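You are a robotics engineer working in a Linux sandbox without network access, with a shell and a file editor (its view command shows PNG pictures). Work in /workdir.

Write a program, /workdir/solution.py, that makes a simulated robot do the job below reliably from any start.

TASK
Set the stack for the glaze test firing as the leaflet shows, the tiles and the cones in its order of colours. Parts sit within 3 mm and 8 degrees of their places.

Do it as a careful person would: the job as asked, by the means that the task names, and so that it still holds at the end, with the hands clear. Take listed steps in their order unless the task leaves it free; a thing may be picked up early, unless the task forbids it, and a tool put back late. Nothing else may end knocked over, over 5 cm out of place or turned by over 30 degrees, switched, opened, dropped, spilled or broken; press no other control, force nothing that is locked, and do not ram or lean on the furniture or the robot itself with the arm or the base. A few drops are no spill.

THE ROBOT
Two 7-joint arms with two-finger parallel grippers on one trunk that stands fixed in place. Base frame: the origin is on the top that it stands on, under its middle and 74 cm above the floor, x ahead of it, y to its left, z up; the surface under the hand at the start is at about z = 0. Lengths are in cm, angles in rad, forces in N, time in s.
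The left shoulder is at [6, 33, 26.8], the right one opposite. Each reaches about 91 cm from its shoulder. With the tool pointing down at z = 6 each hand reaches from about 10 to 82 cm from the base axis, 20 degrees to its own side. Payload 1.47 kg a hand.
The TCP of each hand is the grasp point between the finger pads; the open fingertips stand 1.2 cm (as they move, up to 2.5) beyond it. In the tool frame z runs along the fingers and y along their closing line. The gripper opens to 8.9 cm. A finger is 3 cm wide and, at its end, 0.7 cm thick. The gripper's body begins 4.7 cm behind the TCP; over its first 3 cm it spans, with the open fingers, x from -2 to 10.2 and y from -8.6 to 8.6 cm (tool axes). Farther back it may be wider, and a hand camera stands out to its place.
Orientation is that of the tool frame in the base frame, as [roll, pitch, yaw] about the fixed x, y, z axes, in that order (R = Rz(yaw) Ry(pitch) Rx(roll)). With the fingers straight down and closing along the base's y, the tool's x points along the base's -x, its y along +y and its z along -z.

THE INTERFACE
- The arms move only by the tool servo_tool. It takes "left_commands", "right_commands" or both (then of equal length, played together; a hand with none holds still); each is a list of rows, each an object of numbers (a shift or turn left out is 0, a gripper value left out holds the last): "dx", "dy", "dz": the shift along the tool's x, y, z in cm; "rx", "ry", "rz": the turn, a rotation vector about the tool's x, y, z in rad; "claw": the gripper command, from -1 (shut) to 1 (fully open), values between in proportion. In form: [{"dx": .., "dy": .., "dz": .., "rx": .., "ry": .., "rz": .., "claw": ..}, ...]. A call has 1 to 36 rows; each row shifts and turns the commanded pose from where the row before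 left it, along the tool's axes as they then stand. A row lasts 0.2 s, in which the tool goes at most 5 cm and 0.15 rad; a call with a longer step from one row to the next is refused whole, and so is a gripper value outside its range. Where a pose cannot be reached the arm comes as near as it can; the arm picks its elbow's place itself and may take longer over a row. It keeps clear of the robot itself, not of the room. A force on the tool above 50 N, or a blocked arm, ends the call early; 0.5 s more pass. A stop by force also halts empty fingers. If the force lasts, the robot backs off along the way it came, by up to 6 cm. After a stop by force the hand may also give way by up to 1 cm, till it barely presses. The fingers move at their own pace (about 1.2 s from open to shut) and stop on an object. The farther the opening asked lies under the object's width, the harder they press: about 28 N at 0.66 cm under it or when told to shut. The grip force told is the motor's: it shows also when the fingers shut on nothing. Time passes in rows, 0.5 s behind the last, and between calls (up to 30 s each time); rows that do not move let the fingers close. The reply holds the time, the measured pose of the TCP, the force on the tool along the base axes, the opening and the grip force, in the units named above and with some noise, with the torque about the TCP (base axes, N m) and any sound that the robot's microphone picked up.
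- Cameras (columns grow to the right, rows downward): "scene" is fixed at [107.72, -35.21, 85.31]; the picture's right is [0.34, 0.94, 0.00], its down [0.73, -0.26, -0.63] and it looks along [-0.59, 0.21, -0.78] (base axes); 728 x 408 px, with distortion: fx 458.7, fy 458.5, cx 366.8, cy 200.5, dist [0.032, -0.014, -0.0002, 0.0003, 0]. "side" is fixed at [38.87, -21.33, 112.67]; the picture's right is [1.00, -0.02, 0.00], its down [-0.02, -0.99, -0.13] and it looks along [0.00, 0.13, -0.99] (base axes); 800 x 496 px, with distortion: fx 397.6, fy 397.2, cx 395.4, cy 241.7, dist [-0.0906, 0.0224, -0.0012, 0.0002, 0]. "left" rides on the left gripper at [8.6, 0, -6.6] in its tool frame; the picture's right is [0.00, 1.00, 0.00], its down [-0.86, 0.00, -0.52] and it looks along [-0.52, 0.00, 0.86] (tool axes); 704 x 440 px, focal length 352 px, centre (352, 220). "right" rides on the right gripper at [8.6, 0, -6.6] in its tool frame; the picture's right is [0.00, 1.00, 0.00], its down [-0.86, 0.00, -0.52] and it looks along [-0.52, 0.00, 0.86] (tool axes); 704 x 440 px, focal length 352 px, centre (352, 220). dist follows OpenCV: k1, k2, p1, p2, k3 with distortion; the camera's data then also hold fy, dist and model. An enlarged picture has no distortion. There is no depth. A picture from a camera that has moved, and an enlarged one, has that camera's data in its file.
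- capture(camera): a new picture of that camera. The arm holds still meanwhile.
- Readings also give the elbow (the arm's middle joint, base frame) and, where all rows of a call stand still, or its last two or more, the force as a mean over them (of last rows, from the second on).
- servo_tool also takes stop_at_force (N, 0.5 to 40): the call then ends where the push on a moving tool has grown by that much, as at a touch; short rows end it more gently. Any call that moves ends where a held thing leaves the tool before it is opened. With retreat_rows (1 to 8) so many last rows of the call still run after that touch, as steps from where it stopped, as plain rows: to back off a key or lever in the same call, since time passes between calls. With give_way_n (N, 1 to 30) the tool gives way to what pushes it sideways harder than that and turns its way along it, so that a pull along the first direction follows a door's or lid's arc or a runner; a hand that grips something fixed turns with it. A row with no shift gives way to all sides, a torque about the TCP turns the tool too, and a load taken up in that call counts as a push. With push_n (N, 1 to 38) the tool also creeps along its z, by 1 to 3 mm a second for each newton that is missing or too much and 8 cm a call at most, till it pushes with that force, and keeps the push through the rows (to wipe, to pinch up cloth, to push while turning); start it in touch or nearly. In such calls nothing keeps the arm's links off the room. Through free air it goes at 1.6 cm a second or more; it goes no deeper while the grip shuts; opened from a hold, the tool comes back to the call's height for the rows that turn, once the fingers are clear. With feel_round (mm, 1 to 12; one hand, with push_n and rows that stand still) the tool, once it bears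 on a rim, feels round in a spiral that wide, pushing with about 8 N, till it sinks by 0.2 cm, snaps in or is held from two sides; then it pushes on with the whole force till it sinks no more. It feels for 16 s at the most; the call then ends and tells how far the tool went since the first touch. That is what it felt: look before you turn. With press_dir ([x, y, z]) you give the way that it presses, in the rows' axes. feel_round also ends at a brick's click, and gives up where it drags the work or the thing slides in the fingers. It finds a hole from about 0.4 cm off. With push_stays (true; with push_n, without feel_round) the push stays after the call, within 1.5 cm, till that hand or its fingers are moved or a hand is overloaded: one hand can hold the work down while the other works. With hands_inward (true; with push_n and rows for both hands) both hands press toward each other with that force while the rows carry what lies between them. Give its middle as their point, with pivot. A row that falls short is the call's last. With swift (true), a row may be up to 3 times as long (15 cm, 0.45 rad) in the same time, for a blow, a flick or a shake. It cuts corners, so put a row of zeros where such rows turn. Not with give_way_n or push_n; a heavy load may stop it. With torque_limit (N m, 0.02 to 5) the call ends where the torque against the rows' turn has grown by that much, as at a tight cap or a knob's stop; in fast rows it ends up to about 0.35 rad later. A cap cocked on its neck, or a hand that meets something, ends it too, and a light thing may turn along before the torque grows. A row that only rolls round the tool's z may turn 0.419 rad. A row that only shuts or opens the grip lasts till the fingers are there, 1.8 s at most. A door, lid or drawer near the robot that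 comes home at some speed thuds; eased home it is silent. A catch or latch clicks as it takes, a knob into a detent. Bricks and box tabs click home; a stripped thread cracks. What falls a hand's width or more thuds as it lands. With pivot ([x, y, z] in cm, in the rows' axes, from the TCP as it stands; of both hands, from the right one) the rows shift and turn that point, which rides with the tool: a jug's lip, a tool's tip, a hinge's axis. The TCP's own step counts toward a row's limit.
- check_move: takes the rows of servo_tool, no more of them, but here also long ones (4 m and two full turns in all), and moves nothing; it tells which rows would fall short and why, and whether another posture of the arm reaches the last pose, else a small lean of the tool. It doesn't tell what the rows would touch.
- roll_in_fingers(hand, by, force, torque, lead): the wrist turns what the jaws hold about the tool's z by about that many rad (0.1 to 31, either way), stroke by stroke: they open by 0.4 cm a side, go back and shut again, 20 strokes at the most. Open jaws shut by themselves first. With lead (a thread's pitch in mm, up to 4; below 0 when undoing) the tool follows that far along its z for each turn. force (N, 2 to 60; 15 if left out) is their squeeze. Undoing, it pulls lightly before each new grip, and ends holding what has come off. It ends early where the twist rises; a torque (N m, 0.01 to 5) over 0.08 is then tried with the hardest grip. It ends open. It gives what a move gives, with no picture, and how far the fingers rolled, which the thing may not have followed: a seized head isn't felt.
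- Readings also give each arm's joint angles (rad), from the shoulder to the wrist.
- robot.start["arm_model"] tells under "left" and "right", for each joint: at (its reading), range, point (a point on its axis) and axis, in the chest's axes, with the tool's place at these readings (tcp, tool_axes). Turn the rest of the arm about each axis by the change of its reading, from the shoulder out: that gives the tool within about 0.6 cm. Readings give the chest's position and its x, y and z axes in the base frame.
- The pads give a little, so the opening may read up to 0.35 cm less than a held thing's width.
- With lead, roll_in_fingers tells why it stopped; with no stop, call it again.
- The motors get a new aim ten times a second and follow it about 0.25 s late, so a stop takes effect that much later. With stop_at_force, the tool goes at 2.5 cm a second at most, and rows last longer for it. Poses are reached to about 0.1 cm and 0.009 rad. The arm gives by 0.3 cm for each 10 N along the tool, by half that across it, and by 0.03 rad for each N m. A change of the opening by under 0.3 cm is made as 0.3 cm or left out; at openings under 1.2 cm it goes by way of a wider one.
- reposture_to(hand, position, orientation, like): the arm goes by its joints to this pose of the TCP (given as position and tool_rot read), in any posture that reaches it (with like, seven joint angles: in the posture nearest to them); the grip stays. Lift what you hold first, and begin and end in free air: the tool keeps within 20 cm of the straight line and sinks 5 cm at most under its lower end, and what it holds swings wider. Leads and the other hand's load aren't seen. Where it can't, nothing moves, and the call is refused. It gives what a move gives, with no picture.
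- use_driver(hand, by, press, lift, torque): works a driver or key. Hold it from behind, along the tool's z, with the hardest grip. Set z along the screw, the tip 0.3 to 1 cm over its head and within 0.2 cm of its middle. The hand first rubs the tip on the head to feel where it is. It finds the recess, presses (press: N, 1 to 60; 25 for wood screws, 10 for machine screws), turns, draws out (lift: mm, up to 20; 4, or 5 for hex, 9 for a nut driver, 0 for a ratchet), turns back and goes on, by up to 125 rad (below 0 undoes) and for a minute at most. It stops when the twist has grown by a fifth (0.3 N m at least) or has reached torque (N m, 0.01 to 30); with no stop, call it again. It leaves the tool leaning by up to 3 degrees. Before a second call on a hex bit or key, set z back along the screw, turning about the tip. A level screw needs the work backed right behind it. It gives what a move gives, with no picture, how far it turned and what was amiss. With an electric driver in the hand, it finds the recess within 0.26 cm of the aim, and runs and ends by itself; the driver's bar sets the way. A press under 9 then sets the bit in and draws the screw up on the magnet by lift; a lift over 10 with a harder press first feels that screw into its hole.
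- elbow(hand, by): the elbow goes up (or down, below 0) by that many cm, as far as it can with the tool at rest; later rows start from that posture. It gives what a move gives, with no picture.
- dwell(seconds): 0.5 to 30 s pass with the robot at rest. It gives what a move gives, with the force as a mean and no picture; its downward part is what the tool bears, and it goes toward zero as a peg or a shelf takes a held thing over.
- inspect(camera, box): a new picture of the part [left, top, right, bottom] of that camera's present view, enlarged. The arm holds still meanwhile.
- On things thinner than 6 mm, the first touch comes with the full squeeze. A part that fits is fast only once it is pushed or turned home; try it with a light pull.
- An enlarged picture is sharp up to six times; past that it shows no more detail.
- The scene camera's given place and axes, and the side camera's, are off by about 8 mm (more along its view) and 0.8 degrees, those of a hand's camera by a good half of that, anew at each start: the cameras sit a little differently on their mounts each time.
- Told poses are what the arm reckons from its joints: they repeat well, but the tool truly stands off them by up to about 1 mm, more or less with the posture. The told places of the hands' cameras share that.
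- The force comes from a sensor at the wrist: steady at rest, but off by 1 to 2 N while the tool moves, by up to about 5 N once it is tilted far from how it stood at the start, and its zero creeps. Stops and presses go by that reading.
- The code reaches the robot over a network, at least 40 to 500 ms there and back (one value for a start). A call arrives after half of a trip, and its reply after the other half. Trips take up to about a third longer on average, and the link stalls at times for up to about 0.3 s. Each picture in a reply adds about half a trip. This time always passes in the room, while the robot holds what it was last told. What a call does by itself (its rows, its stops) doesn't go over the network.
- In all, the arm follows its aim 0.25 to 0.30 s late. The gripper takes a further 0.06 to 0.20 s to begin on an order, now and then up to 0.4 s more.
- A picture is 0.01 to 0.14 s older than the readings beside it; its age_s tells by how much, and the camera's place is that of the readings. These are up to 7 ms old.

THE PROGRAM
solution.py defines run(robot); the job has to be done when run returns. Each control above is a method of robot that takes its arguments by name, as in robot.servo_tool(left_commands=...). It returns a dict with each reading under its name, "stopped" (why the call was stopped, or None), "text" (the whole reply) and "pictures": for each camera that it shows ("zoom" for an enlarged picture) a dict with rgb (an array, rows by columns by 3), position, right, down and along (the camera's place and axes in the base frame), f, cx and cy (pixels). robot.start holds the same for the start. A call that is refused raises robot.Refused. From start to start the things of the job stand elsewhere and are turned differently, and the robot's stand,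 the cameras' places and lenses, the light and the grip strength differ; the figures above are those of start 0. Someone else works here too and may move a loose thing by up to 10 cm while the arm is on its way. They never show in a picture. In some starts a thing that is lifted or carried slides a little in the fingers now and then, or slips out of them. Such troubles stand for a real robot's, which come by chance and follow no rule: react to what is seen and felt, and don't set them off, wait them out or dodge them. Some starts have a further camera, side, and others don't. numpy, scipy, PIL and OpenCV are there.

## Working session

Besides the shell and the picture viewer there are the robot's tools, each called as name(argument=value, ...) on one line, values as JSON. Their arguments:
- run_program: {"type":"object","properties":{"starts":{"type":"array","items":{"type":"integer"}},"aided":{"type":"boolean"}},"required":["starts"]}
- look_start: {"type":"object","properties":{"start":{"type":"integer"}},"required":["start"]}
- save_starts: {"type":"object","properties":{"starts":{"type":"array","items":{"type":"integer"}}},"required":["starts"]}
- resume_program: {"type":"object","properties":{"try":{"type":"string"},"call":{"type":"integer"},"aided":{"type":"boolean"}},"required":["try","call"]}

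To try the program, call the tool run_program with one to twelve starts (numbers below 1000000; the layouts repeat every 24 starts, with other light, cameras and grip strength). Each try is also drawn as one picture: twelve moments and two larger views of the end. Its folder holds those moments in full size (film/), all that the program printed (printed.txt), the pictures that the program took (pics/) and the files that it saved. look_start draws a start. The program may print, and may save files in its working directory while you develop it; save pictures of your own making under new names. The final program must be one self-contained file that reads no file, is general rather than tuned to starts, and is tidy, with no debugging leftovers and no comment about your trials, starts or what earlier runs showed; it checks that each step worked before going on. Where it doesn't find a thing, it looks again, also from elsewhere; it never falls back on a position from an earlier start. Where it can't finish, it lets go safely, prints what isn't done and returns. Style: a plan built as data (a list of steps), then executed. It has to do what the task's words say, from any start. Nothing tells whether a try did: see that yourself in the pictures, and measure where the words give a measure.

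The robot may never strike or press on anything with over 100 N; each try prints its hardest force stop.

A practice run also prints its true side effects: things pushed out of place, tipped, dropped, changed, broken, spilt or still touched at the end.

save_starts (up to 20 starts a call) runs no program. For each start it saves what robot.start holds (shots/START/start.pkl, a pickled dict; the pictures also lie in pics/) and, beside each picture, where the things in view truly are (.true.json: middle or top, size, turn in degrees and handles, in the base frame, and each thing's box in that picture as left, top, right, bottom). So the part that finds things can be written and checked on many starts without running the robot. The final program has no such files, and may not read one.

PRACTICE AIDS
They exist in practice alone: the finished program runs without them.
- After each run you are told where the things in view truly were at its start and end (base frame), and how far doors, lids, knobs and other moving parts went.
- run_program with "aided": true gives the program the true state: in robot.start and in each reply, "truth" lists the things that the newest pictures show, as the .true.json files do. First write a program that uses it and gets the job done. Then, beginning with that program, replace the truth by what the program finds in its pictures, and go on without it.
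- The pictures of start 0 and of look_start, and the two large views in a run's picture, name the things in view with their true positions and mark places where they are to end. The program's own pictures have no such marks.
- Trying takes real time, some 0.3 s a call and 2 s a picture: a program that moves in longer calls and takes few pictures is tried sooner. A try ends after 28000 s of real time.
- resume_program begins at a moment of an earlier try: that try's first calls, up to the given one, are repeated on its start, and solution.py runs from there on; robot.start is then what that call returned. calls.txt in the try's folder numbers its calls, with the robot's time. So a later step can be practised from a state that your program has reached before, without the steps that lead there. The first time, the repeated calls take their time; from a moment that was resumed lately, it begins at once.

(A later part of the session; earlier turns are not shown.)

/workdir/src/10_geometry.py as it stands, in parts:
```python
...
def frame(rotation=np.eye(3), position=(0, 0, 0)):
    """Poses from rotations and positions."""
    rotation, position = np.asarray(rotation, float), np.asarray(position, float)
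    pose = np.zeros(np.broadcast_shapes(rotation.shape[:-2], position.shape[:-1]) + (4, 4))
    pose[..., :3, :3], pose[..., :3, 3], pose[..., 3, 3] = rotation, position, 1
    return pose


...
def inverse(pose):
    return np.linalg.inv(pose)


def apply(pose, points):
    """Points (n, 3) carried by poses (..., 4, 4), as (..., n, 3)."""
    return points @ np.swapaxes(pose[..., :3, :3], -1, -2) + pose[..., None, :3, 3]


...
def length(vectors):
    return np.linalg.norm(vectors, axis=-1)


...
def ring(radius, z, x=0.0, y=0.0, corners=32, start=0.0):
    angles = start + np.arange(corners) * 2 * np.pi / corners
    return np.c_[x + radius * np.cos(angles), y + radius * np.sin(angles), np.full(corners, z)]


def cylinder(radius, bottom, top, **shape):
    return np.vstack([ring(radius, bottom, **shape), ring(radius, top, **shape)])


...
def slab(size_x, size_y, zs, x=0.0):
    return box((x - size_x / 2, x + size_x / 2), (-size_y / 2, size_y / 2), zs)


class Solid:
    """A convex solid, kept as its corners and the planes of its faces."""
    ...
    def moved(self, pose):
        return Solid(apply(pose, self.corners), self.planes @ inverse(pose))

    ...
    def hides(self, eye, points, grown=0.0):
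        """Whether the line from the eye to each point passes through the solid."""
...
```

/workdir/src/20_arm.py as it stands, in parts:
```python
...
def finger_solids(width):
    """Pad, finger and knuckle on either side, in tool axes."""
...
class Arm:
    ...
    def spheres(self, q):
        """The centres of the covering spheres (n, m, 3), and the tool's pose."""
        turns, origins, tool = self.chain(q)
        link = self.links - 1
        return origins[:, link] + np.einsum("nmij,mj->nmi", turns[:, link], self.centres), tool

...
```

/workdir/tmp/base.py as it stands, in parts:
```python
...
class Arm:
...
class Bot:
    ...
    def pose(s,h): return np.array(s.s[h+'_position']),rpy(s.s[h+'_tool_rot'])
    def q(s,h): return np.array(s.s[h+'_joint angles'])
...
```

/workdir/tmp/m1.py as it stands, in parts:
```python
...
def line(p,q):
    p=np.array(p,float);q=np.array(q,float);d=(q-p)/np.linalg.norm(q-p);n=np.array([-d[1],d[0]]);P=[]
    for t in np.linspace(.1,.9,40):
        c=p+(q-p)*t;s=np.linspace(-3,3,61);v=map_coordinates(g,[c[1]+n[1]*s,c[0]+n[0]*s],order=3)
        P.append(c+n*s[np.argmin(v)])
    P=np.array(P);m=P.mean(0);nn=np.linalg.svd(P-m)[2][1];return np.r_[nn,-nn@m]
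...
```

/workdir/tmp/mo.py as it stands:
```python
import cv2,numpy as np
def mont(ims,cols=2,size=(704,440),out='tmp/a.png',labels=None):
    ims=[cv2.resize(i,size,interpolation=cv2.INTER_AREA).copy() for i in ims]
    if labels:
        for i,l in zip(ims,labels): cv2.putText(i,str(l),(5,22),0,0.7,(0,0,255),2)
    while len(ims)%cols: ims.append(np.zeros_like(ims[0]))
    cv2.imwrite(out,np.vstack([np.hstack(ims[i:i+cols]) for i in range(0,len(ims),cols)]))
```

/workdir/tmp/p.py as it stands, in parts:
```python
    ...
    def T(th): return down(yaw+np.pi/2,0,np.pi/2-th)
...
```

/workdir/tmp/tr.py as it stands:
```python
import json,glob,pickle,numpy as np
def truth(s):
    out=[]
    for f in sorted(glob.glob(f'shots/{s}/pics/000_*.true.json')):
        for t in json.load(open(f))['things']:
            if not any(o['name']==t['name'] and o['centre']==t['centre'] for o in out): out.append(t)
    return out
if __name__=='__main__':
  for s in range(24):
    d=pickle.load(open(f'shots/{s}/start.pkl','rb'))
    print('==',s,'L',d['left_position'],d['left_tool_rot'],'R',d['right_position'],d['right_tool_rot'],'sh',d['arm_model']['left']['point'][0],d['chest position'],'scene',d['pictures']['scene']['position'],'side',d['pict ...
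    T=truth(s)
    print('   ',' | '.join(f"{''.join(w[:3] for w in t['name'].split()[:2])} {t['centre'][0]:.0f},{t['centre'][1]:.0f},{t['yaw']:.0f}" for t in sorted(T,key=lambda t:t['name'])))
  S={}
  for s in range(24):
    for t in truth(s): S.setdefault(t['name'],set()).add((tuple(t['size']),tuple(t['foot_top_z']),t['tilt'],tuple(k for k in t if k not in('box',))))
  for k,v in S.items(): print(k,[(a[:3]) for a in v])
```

View /workdir/tmp/a.png

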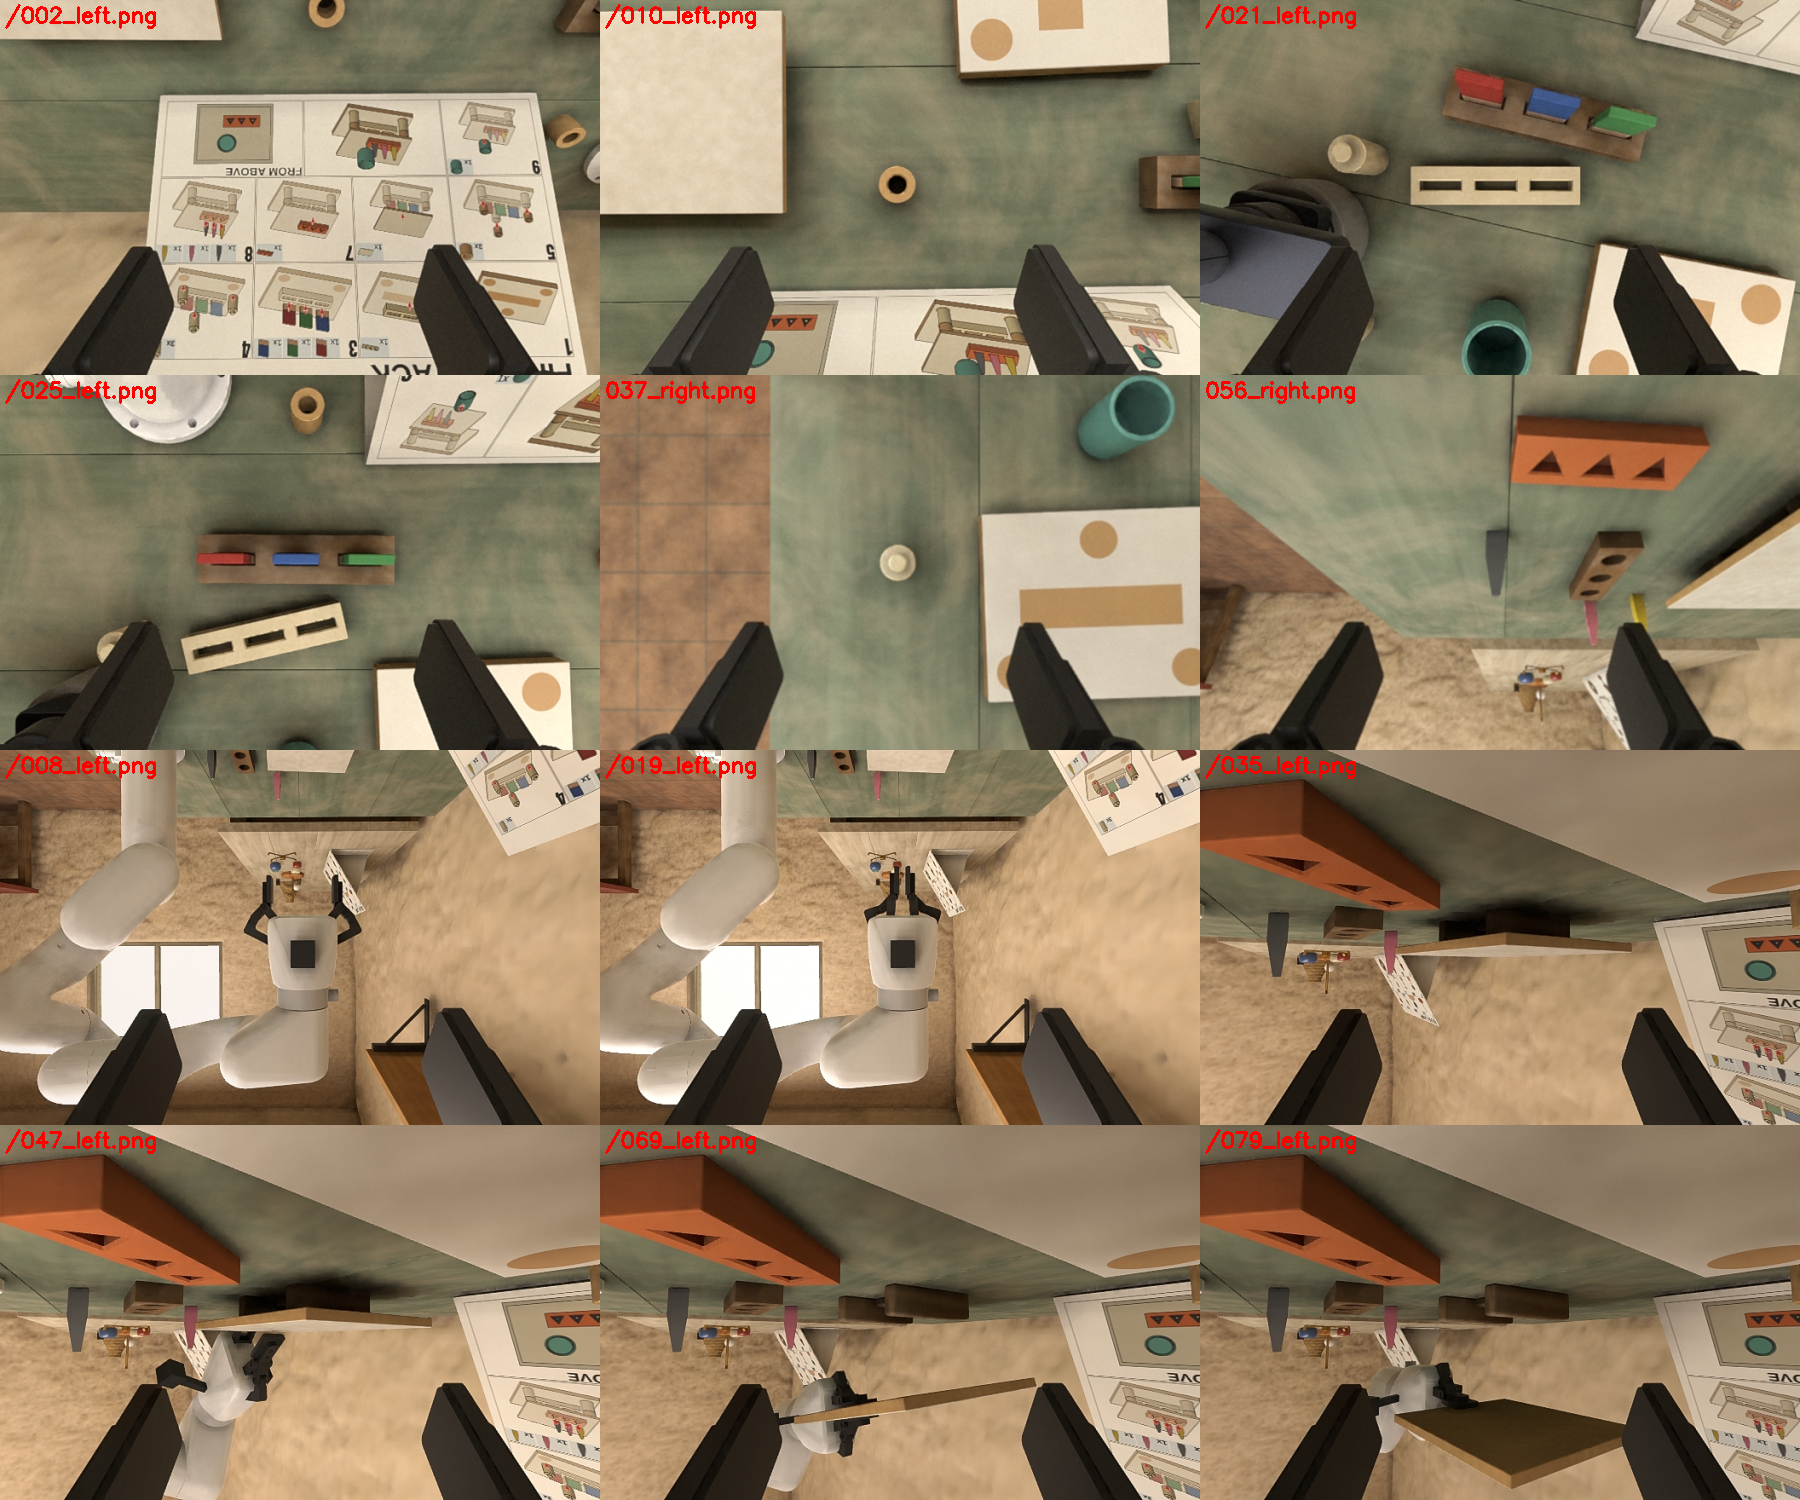

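```bash
cd /workdir
python - <<'E'
import sys;sys.path.insert(0,'tmp')
from tr import truth
import pickle
S={}
for s in range(24):
    for t in truth(s): S.setdefault(t['name'],set()).add((tuple(t['size']),tuple(t['foot_top_z'])))
for k,v in S.items(): print(k,v)
st=pickle.load(open('shots/0/start.pkl','rb'));print({k:(v if k not in('rgb',) else v.shape) for k,v in st['pictures']['scene'].items()}); print(list(st))
E
python - <<'E'
import pickle,sys,cv2,numpy as np
sys.path.insert(0,'/workdir/tmp')
from mo import mont
O=pickle.load(open(f'/workdir/runs/006_start0/O.pkl','rb'))
mont([O['leaf']['rgb'][::-1,::-1,::-1]],1,(1408,880),out='/workdir/tmp/a.png')
E
```

```text
marked bottom shelf {((22.0, 18.0, 1.6), (0.0, 1.6))}
spigot prop {((3.0, 3.0, 5.9), (0.0, 5.9))}
prop extension {((3.0, 3.0, 2.8), (0.0, 2.8))}
slotted tile setter {((15.0, 3.4, 2.0), (0.0, 2.0))}
blue trial tile {((3.6, 0.8, 6.0), (0.6, 6.6))}
green trial tile {((3.6, 0.8, 6.0), (0.6, 6.6))}
red trial tile {((3.6, 0.8, 6.0), (0.6, 6.6))}
thin top shelf {((20.5, 16.0, 0.9), (2.8, 3.7))}
cone plaque {((10.5, 3.6, 1.6), (0.0, 1.6))}
yellow witness cone {((1.8, 1.6, 6.0), (0.0, 6.0))}
pink witness cone {((1.8, 1.6, 6.0), (0.0, 6.0))}
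grey witness cone {((1.8, 1.6, 6.0), (0.0, 6.0))}
{'position': array([107.72, -35.21,  85.31]), 'right': array([0.3375, 0.9413, 0.    ]), 'down': array([ 0.7343, -0.2633, -0.6257]), 'along': array([-0.589 ,  0.2112, -0.78  ]), 'f': 458.7, 'cx': 366.8, 'cy': 200.5, 'fy': 458.5, 'dist': array([ 0.032 , -0.014 , -0.0002,  0.0003,  0.    ]), 'model': 'radial', 'age_s': 0.069, 'rgb': (408, 728, 3)}
['stopped', 'text', 't', 'left_position', 'left_tool_rot', 'left_contact_force', 'left_wrist_torque', 'left_width', 'left_finger_force', 'left_joint angles', 'left_elbow', 'right_position', 'right_tool_rot', 'right_contact_force', 'right_wrist_torque', 'right_width', 'right_finger_force', 'right_joint angles', 'right_elbow', 'chest position', 'chest axes', 'pictures', 'arm_model']
```

View /workdir/tmp/a.png

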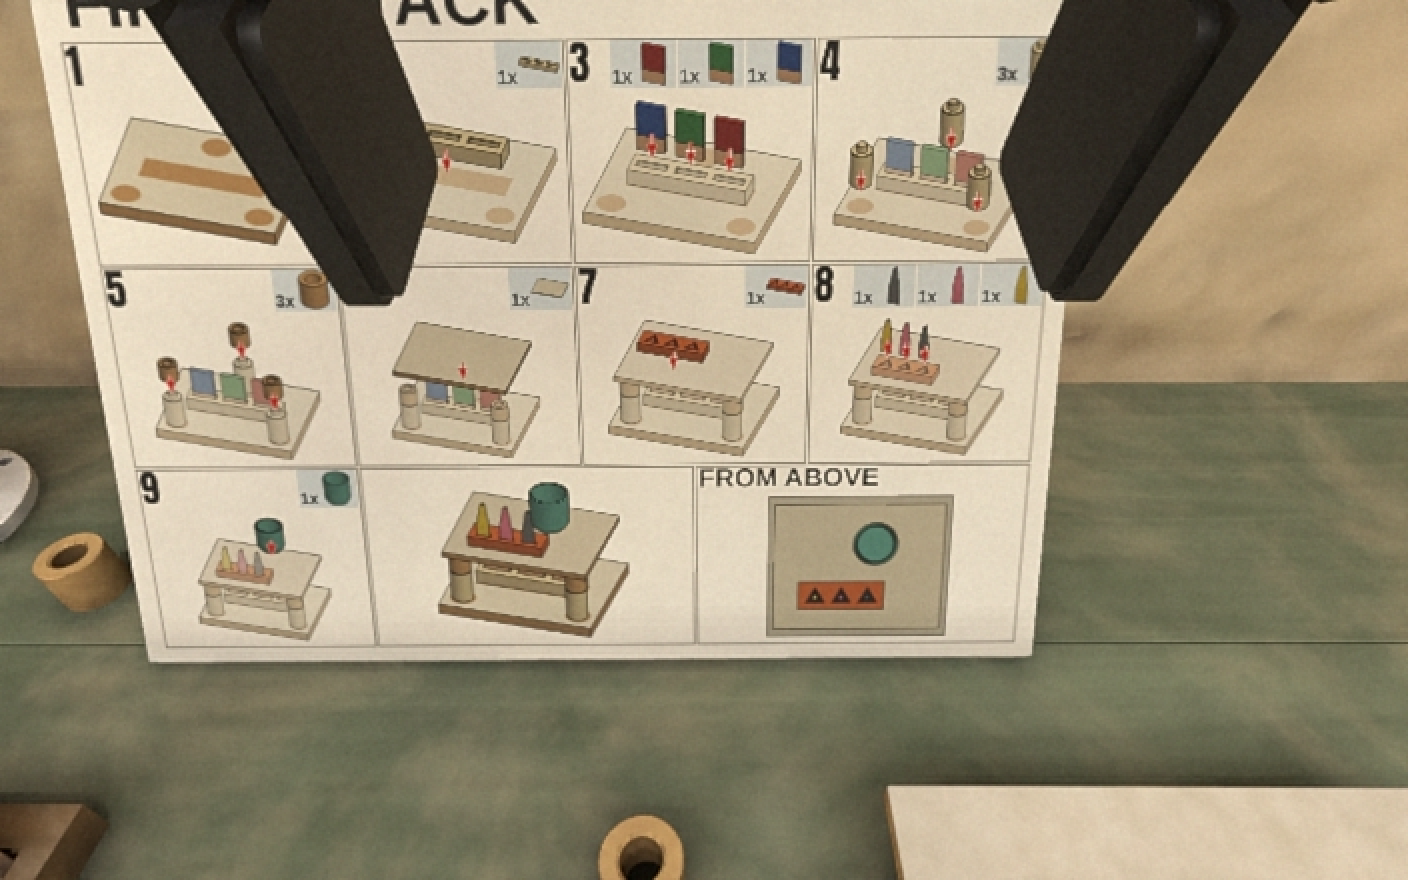

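```bash
cd /workdir && cat > src/30_parts.py <<'E'
# --------------------------------------------------------------------------- the things

class Patch:
    """A convex piece of one colour, kept as points along its edges."""

    def __init__(self, colour, corners):
        self.colour, self.middle = colour, corners.mean(0)
        if np.ptp(corners[:, 2]) == 0:
            corners = np.vstack([corners, self.middle - (0, 0, 0.002)])
        hull = ConvexHull(corners)
        spacing = max(0.25, np.ptp(corners, axis=0).max() / 40)
        points, lines, faces = [], [], []
        for face, k in itertools.product(range(len(hull.simplices)), range(3)):
            pair = hull.equations[[face, hull.neighbors[face, k]]]
            if face < hull.neighbors[face, k] and pair[0, :3] @ pair[1, :3] < 0.9995:
                a, b = corners[np.delete(hull.simplices[face], k)]
                count = max(1, round(length(b - a) / spacing))
                points += [a + (b - a) * (n + 0.5) / count for n in range(count)]
                lines += [(b - a) / length(b - a)] * count
                faces += [pair] * count
        self.points, self.lines, self.faces = np.array(points), np.array(lines), np.array(faces)
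        self.sharp = np.sum(self.faces[:, 0, :3] * self.faces[:, 1, :3], axis=1) < 0.6

    def edges(self, eye):
        """Which points lie on the outline and which on a crease, as seen from the eye."""
        facing = (self.faces[..., :3] @ eye + self.faces[..., 3] > 0).sum(1)
        return facing == 1, (facing == 2) & self.sharp


# Where the jaws take a thing: a point between the pads, and its width there along y.
Hold = namedtuple("Hold", "point width")


class Kind:
    """The shape of a thing, with its origin in the middle of its foot.

    pieces and marks are (colour, corners); turns counts the turns about z that leave it the
    same (0: it is round); stands is its pose before the job.
    """

    def __init__(self, name, pieces, marks=(), turns=2, holds=(), stands=at(), count=1):
        self.name, self.turns, self.holds = name, turns, holds
        self.stands, self.count = stands, count
        self.solids = [Solid(corners) for _, corners in pieces]
        self.patches = [Patch(*patch) for patch in (*pieces, *marks)]
        self.corners = np.vstack([corners for _, corners in pieces])
        self.height = self.corners[:, 2].max()
        self.middle = np.array([0, 0, self.height / 2])
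        self.radius = length(self.corners - self.middle).max()
        self.colour = next(patch.colour for patch in self.patches if patch.colour)


class Thing:
    """A thing of some kind at a pose."""

    def __init__(self, kind, pose):
        self.kind, self.pose = kind, pose

    @property
    def middle(self):
        return self.pose[:3, :3] @ self.kind.middle + self.pose[:3, 3]

    @property
    def solids(self):
        return [solid.moved(self.pose) for solid in self.kind.solids]


def triangle(side, z, x=0.0, y=0.0):
    return ring(side / np.sqrt(3), z, x, y, corners=3, start=np.pi / 2)


DOTS = [(0.0, 6.3), (-8.5, -6.3), (8.5, -6.3)]
SLOTS = [(-4.9, 0.0), (0.0, 0.0), (4.9, 0.0)]
SOCKETS = [(-3.2, -0.3), (0.0, -0.3), (3.2, -0.3)]

BOTTOM_SHELF = Kind(
    "bottom shelf", [(None, slab(22, 18, (0, 1.6)))],
    [("white", slab(22, 18, (1.6,))), ("tan", slab(15, 3.6, (1.6,)))]
    + [("tan", ring(1.8, 1.6, x, y)) for x, y in DOTS], turns=1)
TOP_SHELF = Kind(
    "top shelf", [(None, slab(20.5, 16, (0, 0.9)))], [("white", slab(20.5, 16, (0.9,)))],
    stands=at(z=2.8))
SETTER = Kind(
    "setter", [("cream", slab(15, 3.4, (0, 2)))],
    [(None, slab(3.8, 1.0, (2.0,), x)) for x, _ in SLOTS], holds=[Hold((0, 0, 1.45), 3.4)])
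TILES = {colour: Kind(
    f"{colour} tile", [(colour, slab(3.6, 0.8, (2, 6))), (None, slab(3.6, 0.8, (0, 2)))],
    holds=[Hold((0, 0, 3.9), 0.8)], stands=at(z=0.6)) for colour in ("red", "green", "blue")}
PROP = Kind(
    "prop", [("cream", cylinder(1.5, 0, 5)), (None, cylinder(0.75, 5, 5.85))], turns=0,
    holds=[Hold((0, 0, 3.5), 3.0)], count=3)
EXTENSION = Kind(
    "extension", [("tan", cylinder(1.5, 0, 2.8))], [(None, ring(0.85, 2.8))], turns=0,
    holds=[Hold((0, 0, 1.6), 3.0)], count=3)
PLAQUE = Kind(
    "plaque", [("orange", slab(10.5, 3.6, (0, 1.6)))],
    [(None, triangle(2.2, 1.6, x, y)) for x, y in SOCKETS], turns=1,
    holds=[Hold((0, 0, 1.35), 3.6)])
CONES = {colour: Kind(
    f"{colour} cone", [(colour, np.vstack([triangle(1.8, 0), triangle(1.8, 2.5), triangle(0.6, 6)]))],
    turns=3, holds=[Hold((0, 0.26, 2.55), 1.56)]) for colour in ("yellow", "pink", "grey")}
CUP = Kind(
    "cup", [("teal", cylinder(2.7, 0, 5.2))], [(None, ring(2.4, 5.2))], turns=0,
    holds=[Hold((0, 0, 3.2), 5.4)])
RACK = Kind("tile rack", [("brown", slab(18, 4.4, (0, 1.9)))])
CONE_STAND = Kind("cone stand", [("brown", slab(13, 3.8, (0, 2.4)))])
SHELF_REST = Kind("shelf rest", [("brown", slab(9.4, 10.2, (0, 2.8)))])
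SHEET = np.array([(x, y, z) for x in (-20.25, 20.25) for y, z in ((0, 0), (14, 26))])
LEAFLET = Kind(
    "leaflet", [(None, np.vstack([SHEET, box((-20.25, 20.25), (19,), (0,))]))],
    [("white", np.vstack([SHEET, (0, 7.01, 13)]))], turns=1)


E
cat > tmp/lib.py <<'E'
import glob,pickle,time,sys,json
sys.path.insert(0,'/workdir/tmp')
from mo import mont
from tr import truth
exec(compile(''.join(open(f).read() for f in sorted(glob.glob('/workdir/src/*.py'))),'/workdir/tmp/all.py','exec'))
open('/workdir/tmp/all.py','w').write(''.join(open(f).read() for f in sorted(glob.glob('/workdir/src/*.py'))))
np.set_printoptions(precision=3,suppress=True,linewidth=170)
NAMES={'marked bottom shelf':BOTTOM_SHELF,'spigot prop':PROP,'prop extension':EXTENSION,'slotted tile setter':SETTER,'thin top shelf':TOP_SHELF,'cone plaque':PLAQUE}
NAMES.update({f'{c} trial tile':k for c,k in TILES.items()});NAMES.update({f'{c} witness cone':k for c,k in CONES.items()})
def true_things(T):
    out=[]
    for t in T:
        k=NAMES[t['name']];c=t['centre']
        P=at(c[0],c[1],t['foot_top_z'][0],np.radians(t['yaw']))
        out.append(Thing(k,P))
    return out
def start(s): return pickle.load(open(f'/workdir/shots/{s}/start.pkl','rb'))
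E
cat > tmp/t4.py <<'E'
from lib import *
# ortho pictures of all layouts from the fixed cameras
ims=[]
for s in range(24):
    st=start(s);acc=[]
    X,Y=np.meshgrid(np.arange(130,-40,-.5),np.arange(110,-110,-.5),indexing='ij');P=np.stack([X,Y,0*X],-1)
    for c in('scene',):
        p=st['pictures'][c];K=np.array([[p['f'],0,p['cx']],[0,p['fy'],p['cy']],[0,0,1]]);im=cv2.undistort(p['rgb'][...,::-1],K,np.array(p['dist']))
        d=P-p['position'];z=(d@p['along']).clip(1)
        o=cv2.remap(im,(p['cx']+p['f']*(d@p['right'])/z).astype('f4'),(p['cy']+p['fy']*(d@p['down'])/z).astype('f4'),1)
        for g in(-50,0,50,100): cv2.line(o,(0,(130-g)*2),(440,(130-g)*2),(255,0,0));cv2.line(o,((110-g)*2,0),((110-g)*2,340),(255,0,0))
        ims.append(o)
mont(ims,6,(330,255),labels=range(24))
E
python tmp/t4.py
```

```text
(no output)
```

View /workdir/tmp/a.png

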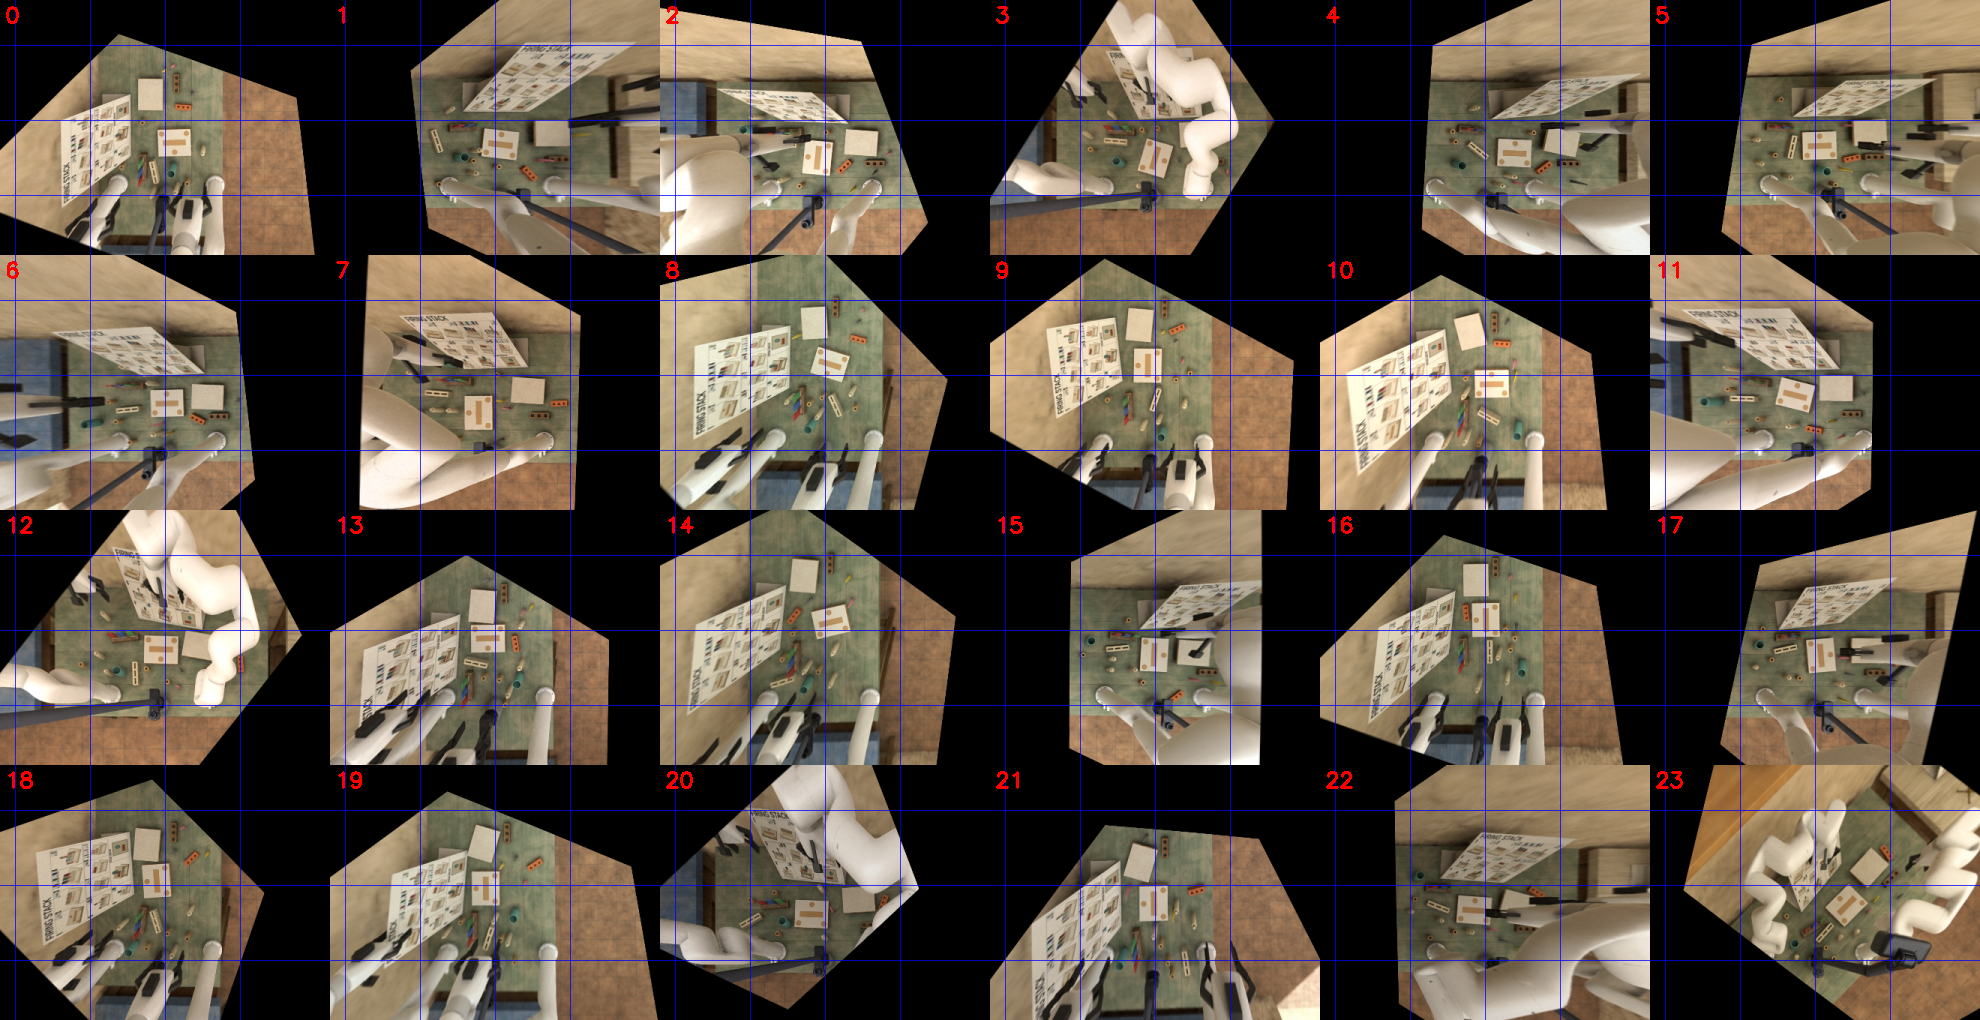

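```bash
cd /workdir && cat > src/40_view.py <<'E'
# ------------------------------------------------------------------------------ pictures

# The materials as (mean, spread) of redness, yellowness and log brightness; the first two
# are taken against the table's colour.
COLOURS = {
}


def tones(rgb):
    """Redness, yellowness and log brightness of pixels."""
    red, green, blue = np.moveaxis(rgb + 4, -1, 0)
    total = red + green + blue
    return np.stack([(red - green) / total, (red + green - 2 * blue) / (2 * total),
                     np.log(total / 3)], -1)


class Screens:
    """Solids and spheres that may stand in a line of sight."""

    def __init__(self, solids=(), centres=np.zeros((0, 3)), radii=np.zeros(0)):
        self.solids, self.centres, self.radii = list(solids), centres, radii

    def hide(self, eye, points, grown=0.1):
        rays, centres = points - eye, self.centres - eye
        far = length(rays)[:, None]
        along = (rays @ centres.T / far).clip(0, far)
        hidden = (length(centres) ** 2 - along ** 2 < self.radii ** 2).any(1) & True
        low, high = np.minimum(points.min(0), eye), np.maximum(points.max(0), eye)
        for solid in self.solids:
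            if (solid.low < high).all() and (solid.high > low).all():
                hidden |= solid.hides(eye, points, grown)
        return hidden


class Camera:
    """What stays the same in a camera's pictures: its seat on the mount and its colour cast."""

    def __init__(self):
        self.pose, self.table_colours = np.eye(4), []


class View:
    """A picture, with the pose that it was taken from and the robot as it stood."""

    def __init__(self, picture, camera, screens):
        self.camera, self.screens = camera, screens
        axes = np.c_[picture["right"], picture["down"], picture["along"]]
        self.told = frame(Rotation.from_matrix(axes).as_matrix(), picture["position"])
        self.pose = np.eye(4)
        self.focal = np.array([picture["f"], picture.get("fy", picture["f"])])
        self.centre = np.array([picture["cx"], picture["cy"]]) - 0.5
        self.rgb = picture["rgb"]
        if "dist" in picture:
            lens = np.r_[np.c_[np.diag(self.focal), self.centre], [(0, 0, 1)]]
            self.rgb = cv2.undistort(self.rgb, lens, np.array(picture["dist"]))

    @property
    def eye(self):
        return self.told @ self.camera.pose @ self.pose

    def project(self, points):
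        """The pixels of points and their depths."""
        local = apply(inverse(self.eye), points)
        return local[..., :2] / local[..., 2:].clip(0.1) * self.focal + self.centre, local[..., 2]

    def sees(self, points):
        pixels, depth = self.project(points)
        size = np.array(self.rgb.shape[1::-1])
        inside = (depth > 2) & (pixels > 3).all(1) & (pixels < size - 4).all(1)
        if inside.any():
            inside[inside] = ~self.screens.hide(self.eye[:3, 3], points[inside])
        return inside
E
sed -i 's/ & True$//' src/40_view.py
cat > tmp/t5.py <<'E'
from lib import *
def screens(st):
    C=[];R=[];S=[]
    for h in HANDS:
        a=Arm(st,h);q=np.array(st[h+'_joint angles'])*a.sign;c,T=a.spheres(q[None]);C.append(c[0]);R.append(a.radii)
        S+=[s.moved(T[0]) for s in finger_solids(8.9)+HAND_SOLIDS[:2]]
    return Screens(S,np.vstack(C),np.concatenate(R))
D={}
X,Y=np.meshgrid(np.arange(5,70,1.),np.arange(-35,35,1.));G=np.c_[X.ravel(),Y.ravel(),0*X.ravel()]
rng=np.random.default_rng(0)
for s in range(24):
    st=start(s);sc=screens(st);T=true_things(truth(s))
    for c,p in st['pictures'].items():
        v=View(p,Camera(),sc);im=cv2.GaussianBlur(v.rgb.astype('f4'),(0,0),.8)
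        def get(P):
            P=P[v.sees(P)]
            if not len(P): return np.zeros((0,3))
            u=v.project(P)[0].round().astype(int);return im[u[:,1],u[:,0]]
        g=get(G)
        if len(g)<300: continue
        g=g[(g[:,1]>g[:,0]*.9)&(g.mean(1)<170)&(g.mean(1)>40)]
        tab=np.median(g,0);gain=tab.mean()/tab
        D.setdefault('_cast',[]).append(np.r_[tab,c in HANDS])
        D.setdefault('table',[]).append(tones(g[::10]*gain))
        for t in T:
            if c not in HANDS and t.kind not in(BOTTOM_SHELF,TOP_SHELF,PLAQUE): continue
            for pa in t.kind.patches[:3]:
                if pa.colour:
                    w=rng.uniform(0,.7,(40,1));P=pa.middle+(pa.points[rng.integers(len(pa.points),size=40)]-pa.middle)*w
                    x=get(apply(t.pose,P));D.setdefault(pa.colour+('' if t.kind!=BOTTOM_SHELF else '_b'),[]).append(tones(x*gain))
c=np.array(D.pop('_cast'));print('table rgb',c[:,:3].mean(0),'lum',np.percentile(c[:,:3].mean(1),[0,10,50,90,100]),'r/g',np.percentile(c[:,0]/c[:,1],[0,10,50,90,100]),'b/g',np.percentile(c[:,2]/c[:,1],[0,10,50,90,100]))
im=np.full((900,1800,3),255,np.uint8)
col=dict(table=(60,110,60),white=(200,200,200),white_b=(200,200,200),cream=(120,200,220),tan=(40,120,190),tan_b=(80,150,220),orange=(0,100,255),red=(0,0,200),green=(0,200,0),blue=(255,0,0),yellow=(0,230,230),pink=(200,100,255),grey=(0,0,0))
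for k,x in D.items():
    x=np.vstack(x);print(k,len(x),np.percentile(x,[15,50,85],axis=0).T.round(3).tolist())
    for a in x[rng.permutation(len(x))[:900]]:
        cv2.circle(im,(int(350+a[0]*1300),int(500-a[1]*1300)),1,col[k],-1);cv2.circle(im,(int(1300+a[1]*1300),int(850-(a[2]-3.2)*340)),1,col[k],-1)
cv2.imwrite('tmp/a.png',im)
E
python tmp/t5.py
```

```text
table rgb [111.008 109.002  83.327] lum [ 70.64   86.669  99.674 122.399 148.618] r/g [0.881 0.979 1.021 1.056 1.102] b/g [0.708 0.729 0.76  0.796 0.862]
table 19145 [[-0.009, 0.002, 0.015], [-0.01, 0.0, 0.008], [4.412, 4.648, 4.937]]
white_b 3029 [[0.017, 0.041, 0.088], [-0.035, 0.005, 0.092], [4.882, 5.135, 5.337]]
tan_b 3098 [[0.07, 0.085, 0.091], [0.065, 0.088, 0.097], [4.826, 4.947, 5.1]]
white 2596 [[0.018, 0.023, 0.025], [-0.027, -0.023, -0.02], [5.111, 5.219, 5.321]]
orange 2438 [[0.185, 0.212, 0.236], [0.15, 0.179, 0.202], [4.231, 4.66, 4.866]]
cream 1907 [[0.031, 0.036, 0.05], [0.013, 0.025, 0.057], [4.513, 4.965, 5.183]]
tan 1557 [[0.079, 0.092, 0.148], [0.09, 0.112, 0.185], [3.524, 4.511, 4.904]]
blue 719 [[-0.081, -0.075, -0.044], [-0.31, -0.299, -0.234], [4.366, 4.526, 4.692]]
green 873 [[-0.172, -0.162, -0.117], [0.015, 0.021, 0.032], [4.323, 4.452, 4.588]]
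red 520 [[0.323, 0.34, 0.354], [0.147, 0.157, 0.169], [4.279, 4.388, 4.49]]
yellow 649 [[0.006, 0.063, 0.076], [0.015, 0.237, 0.271], [4.406, 4.706, 4.843]]
pink 744 [[0.091, 0.176, 0.205], [-0.001, 0.014, 0.058], [4.352, 4.712, 4.933]]
grey 577 [[0.003, 0.013, 0.028], [-0.048, -0.015, 0.011], [3.933, 4.224, 4.549]]
```

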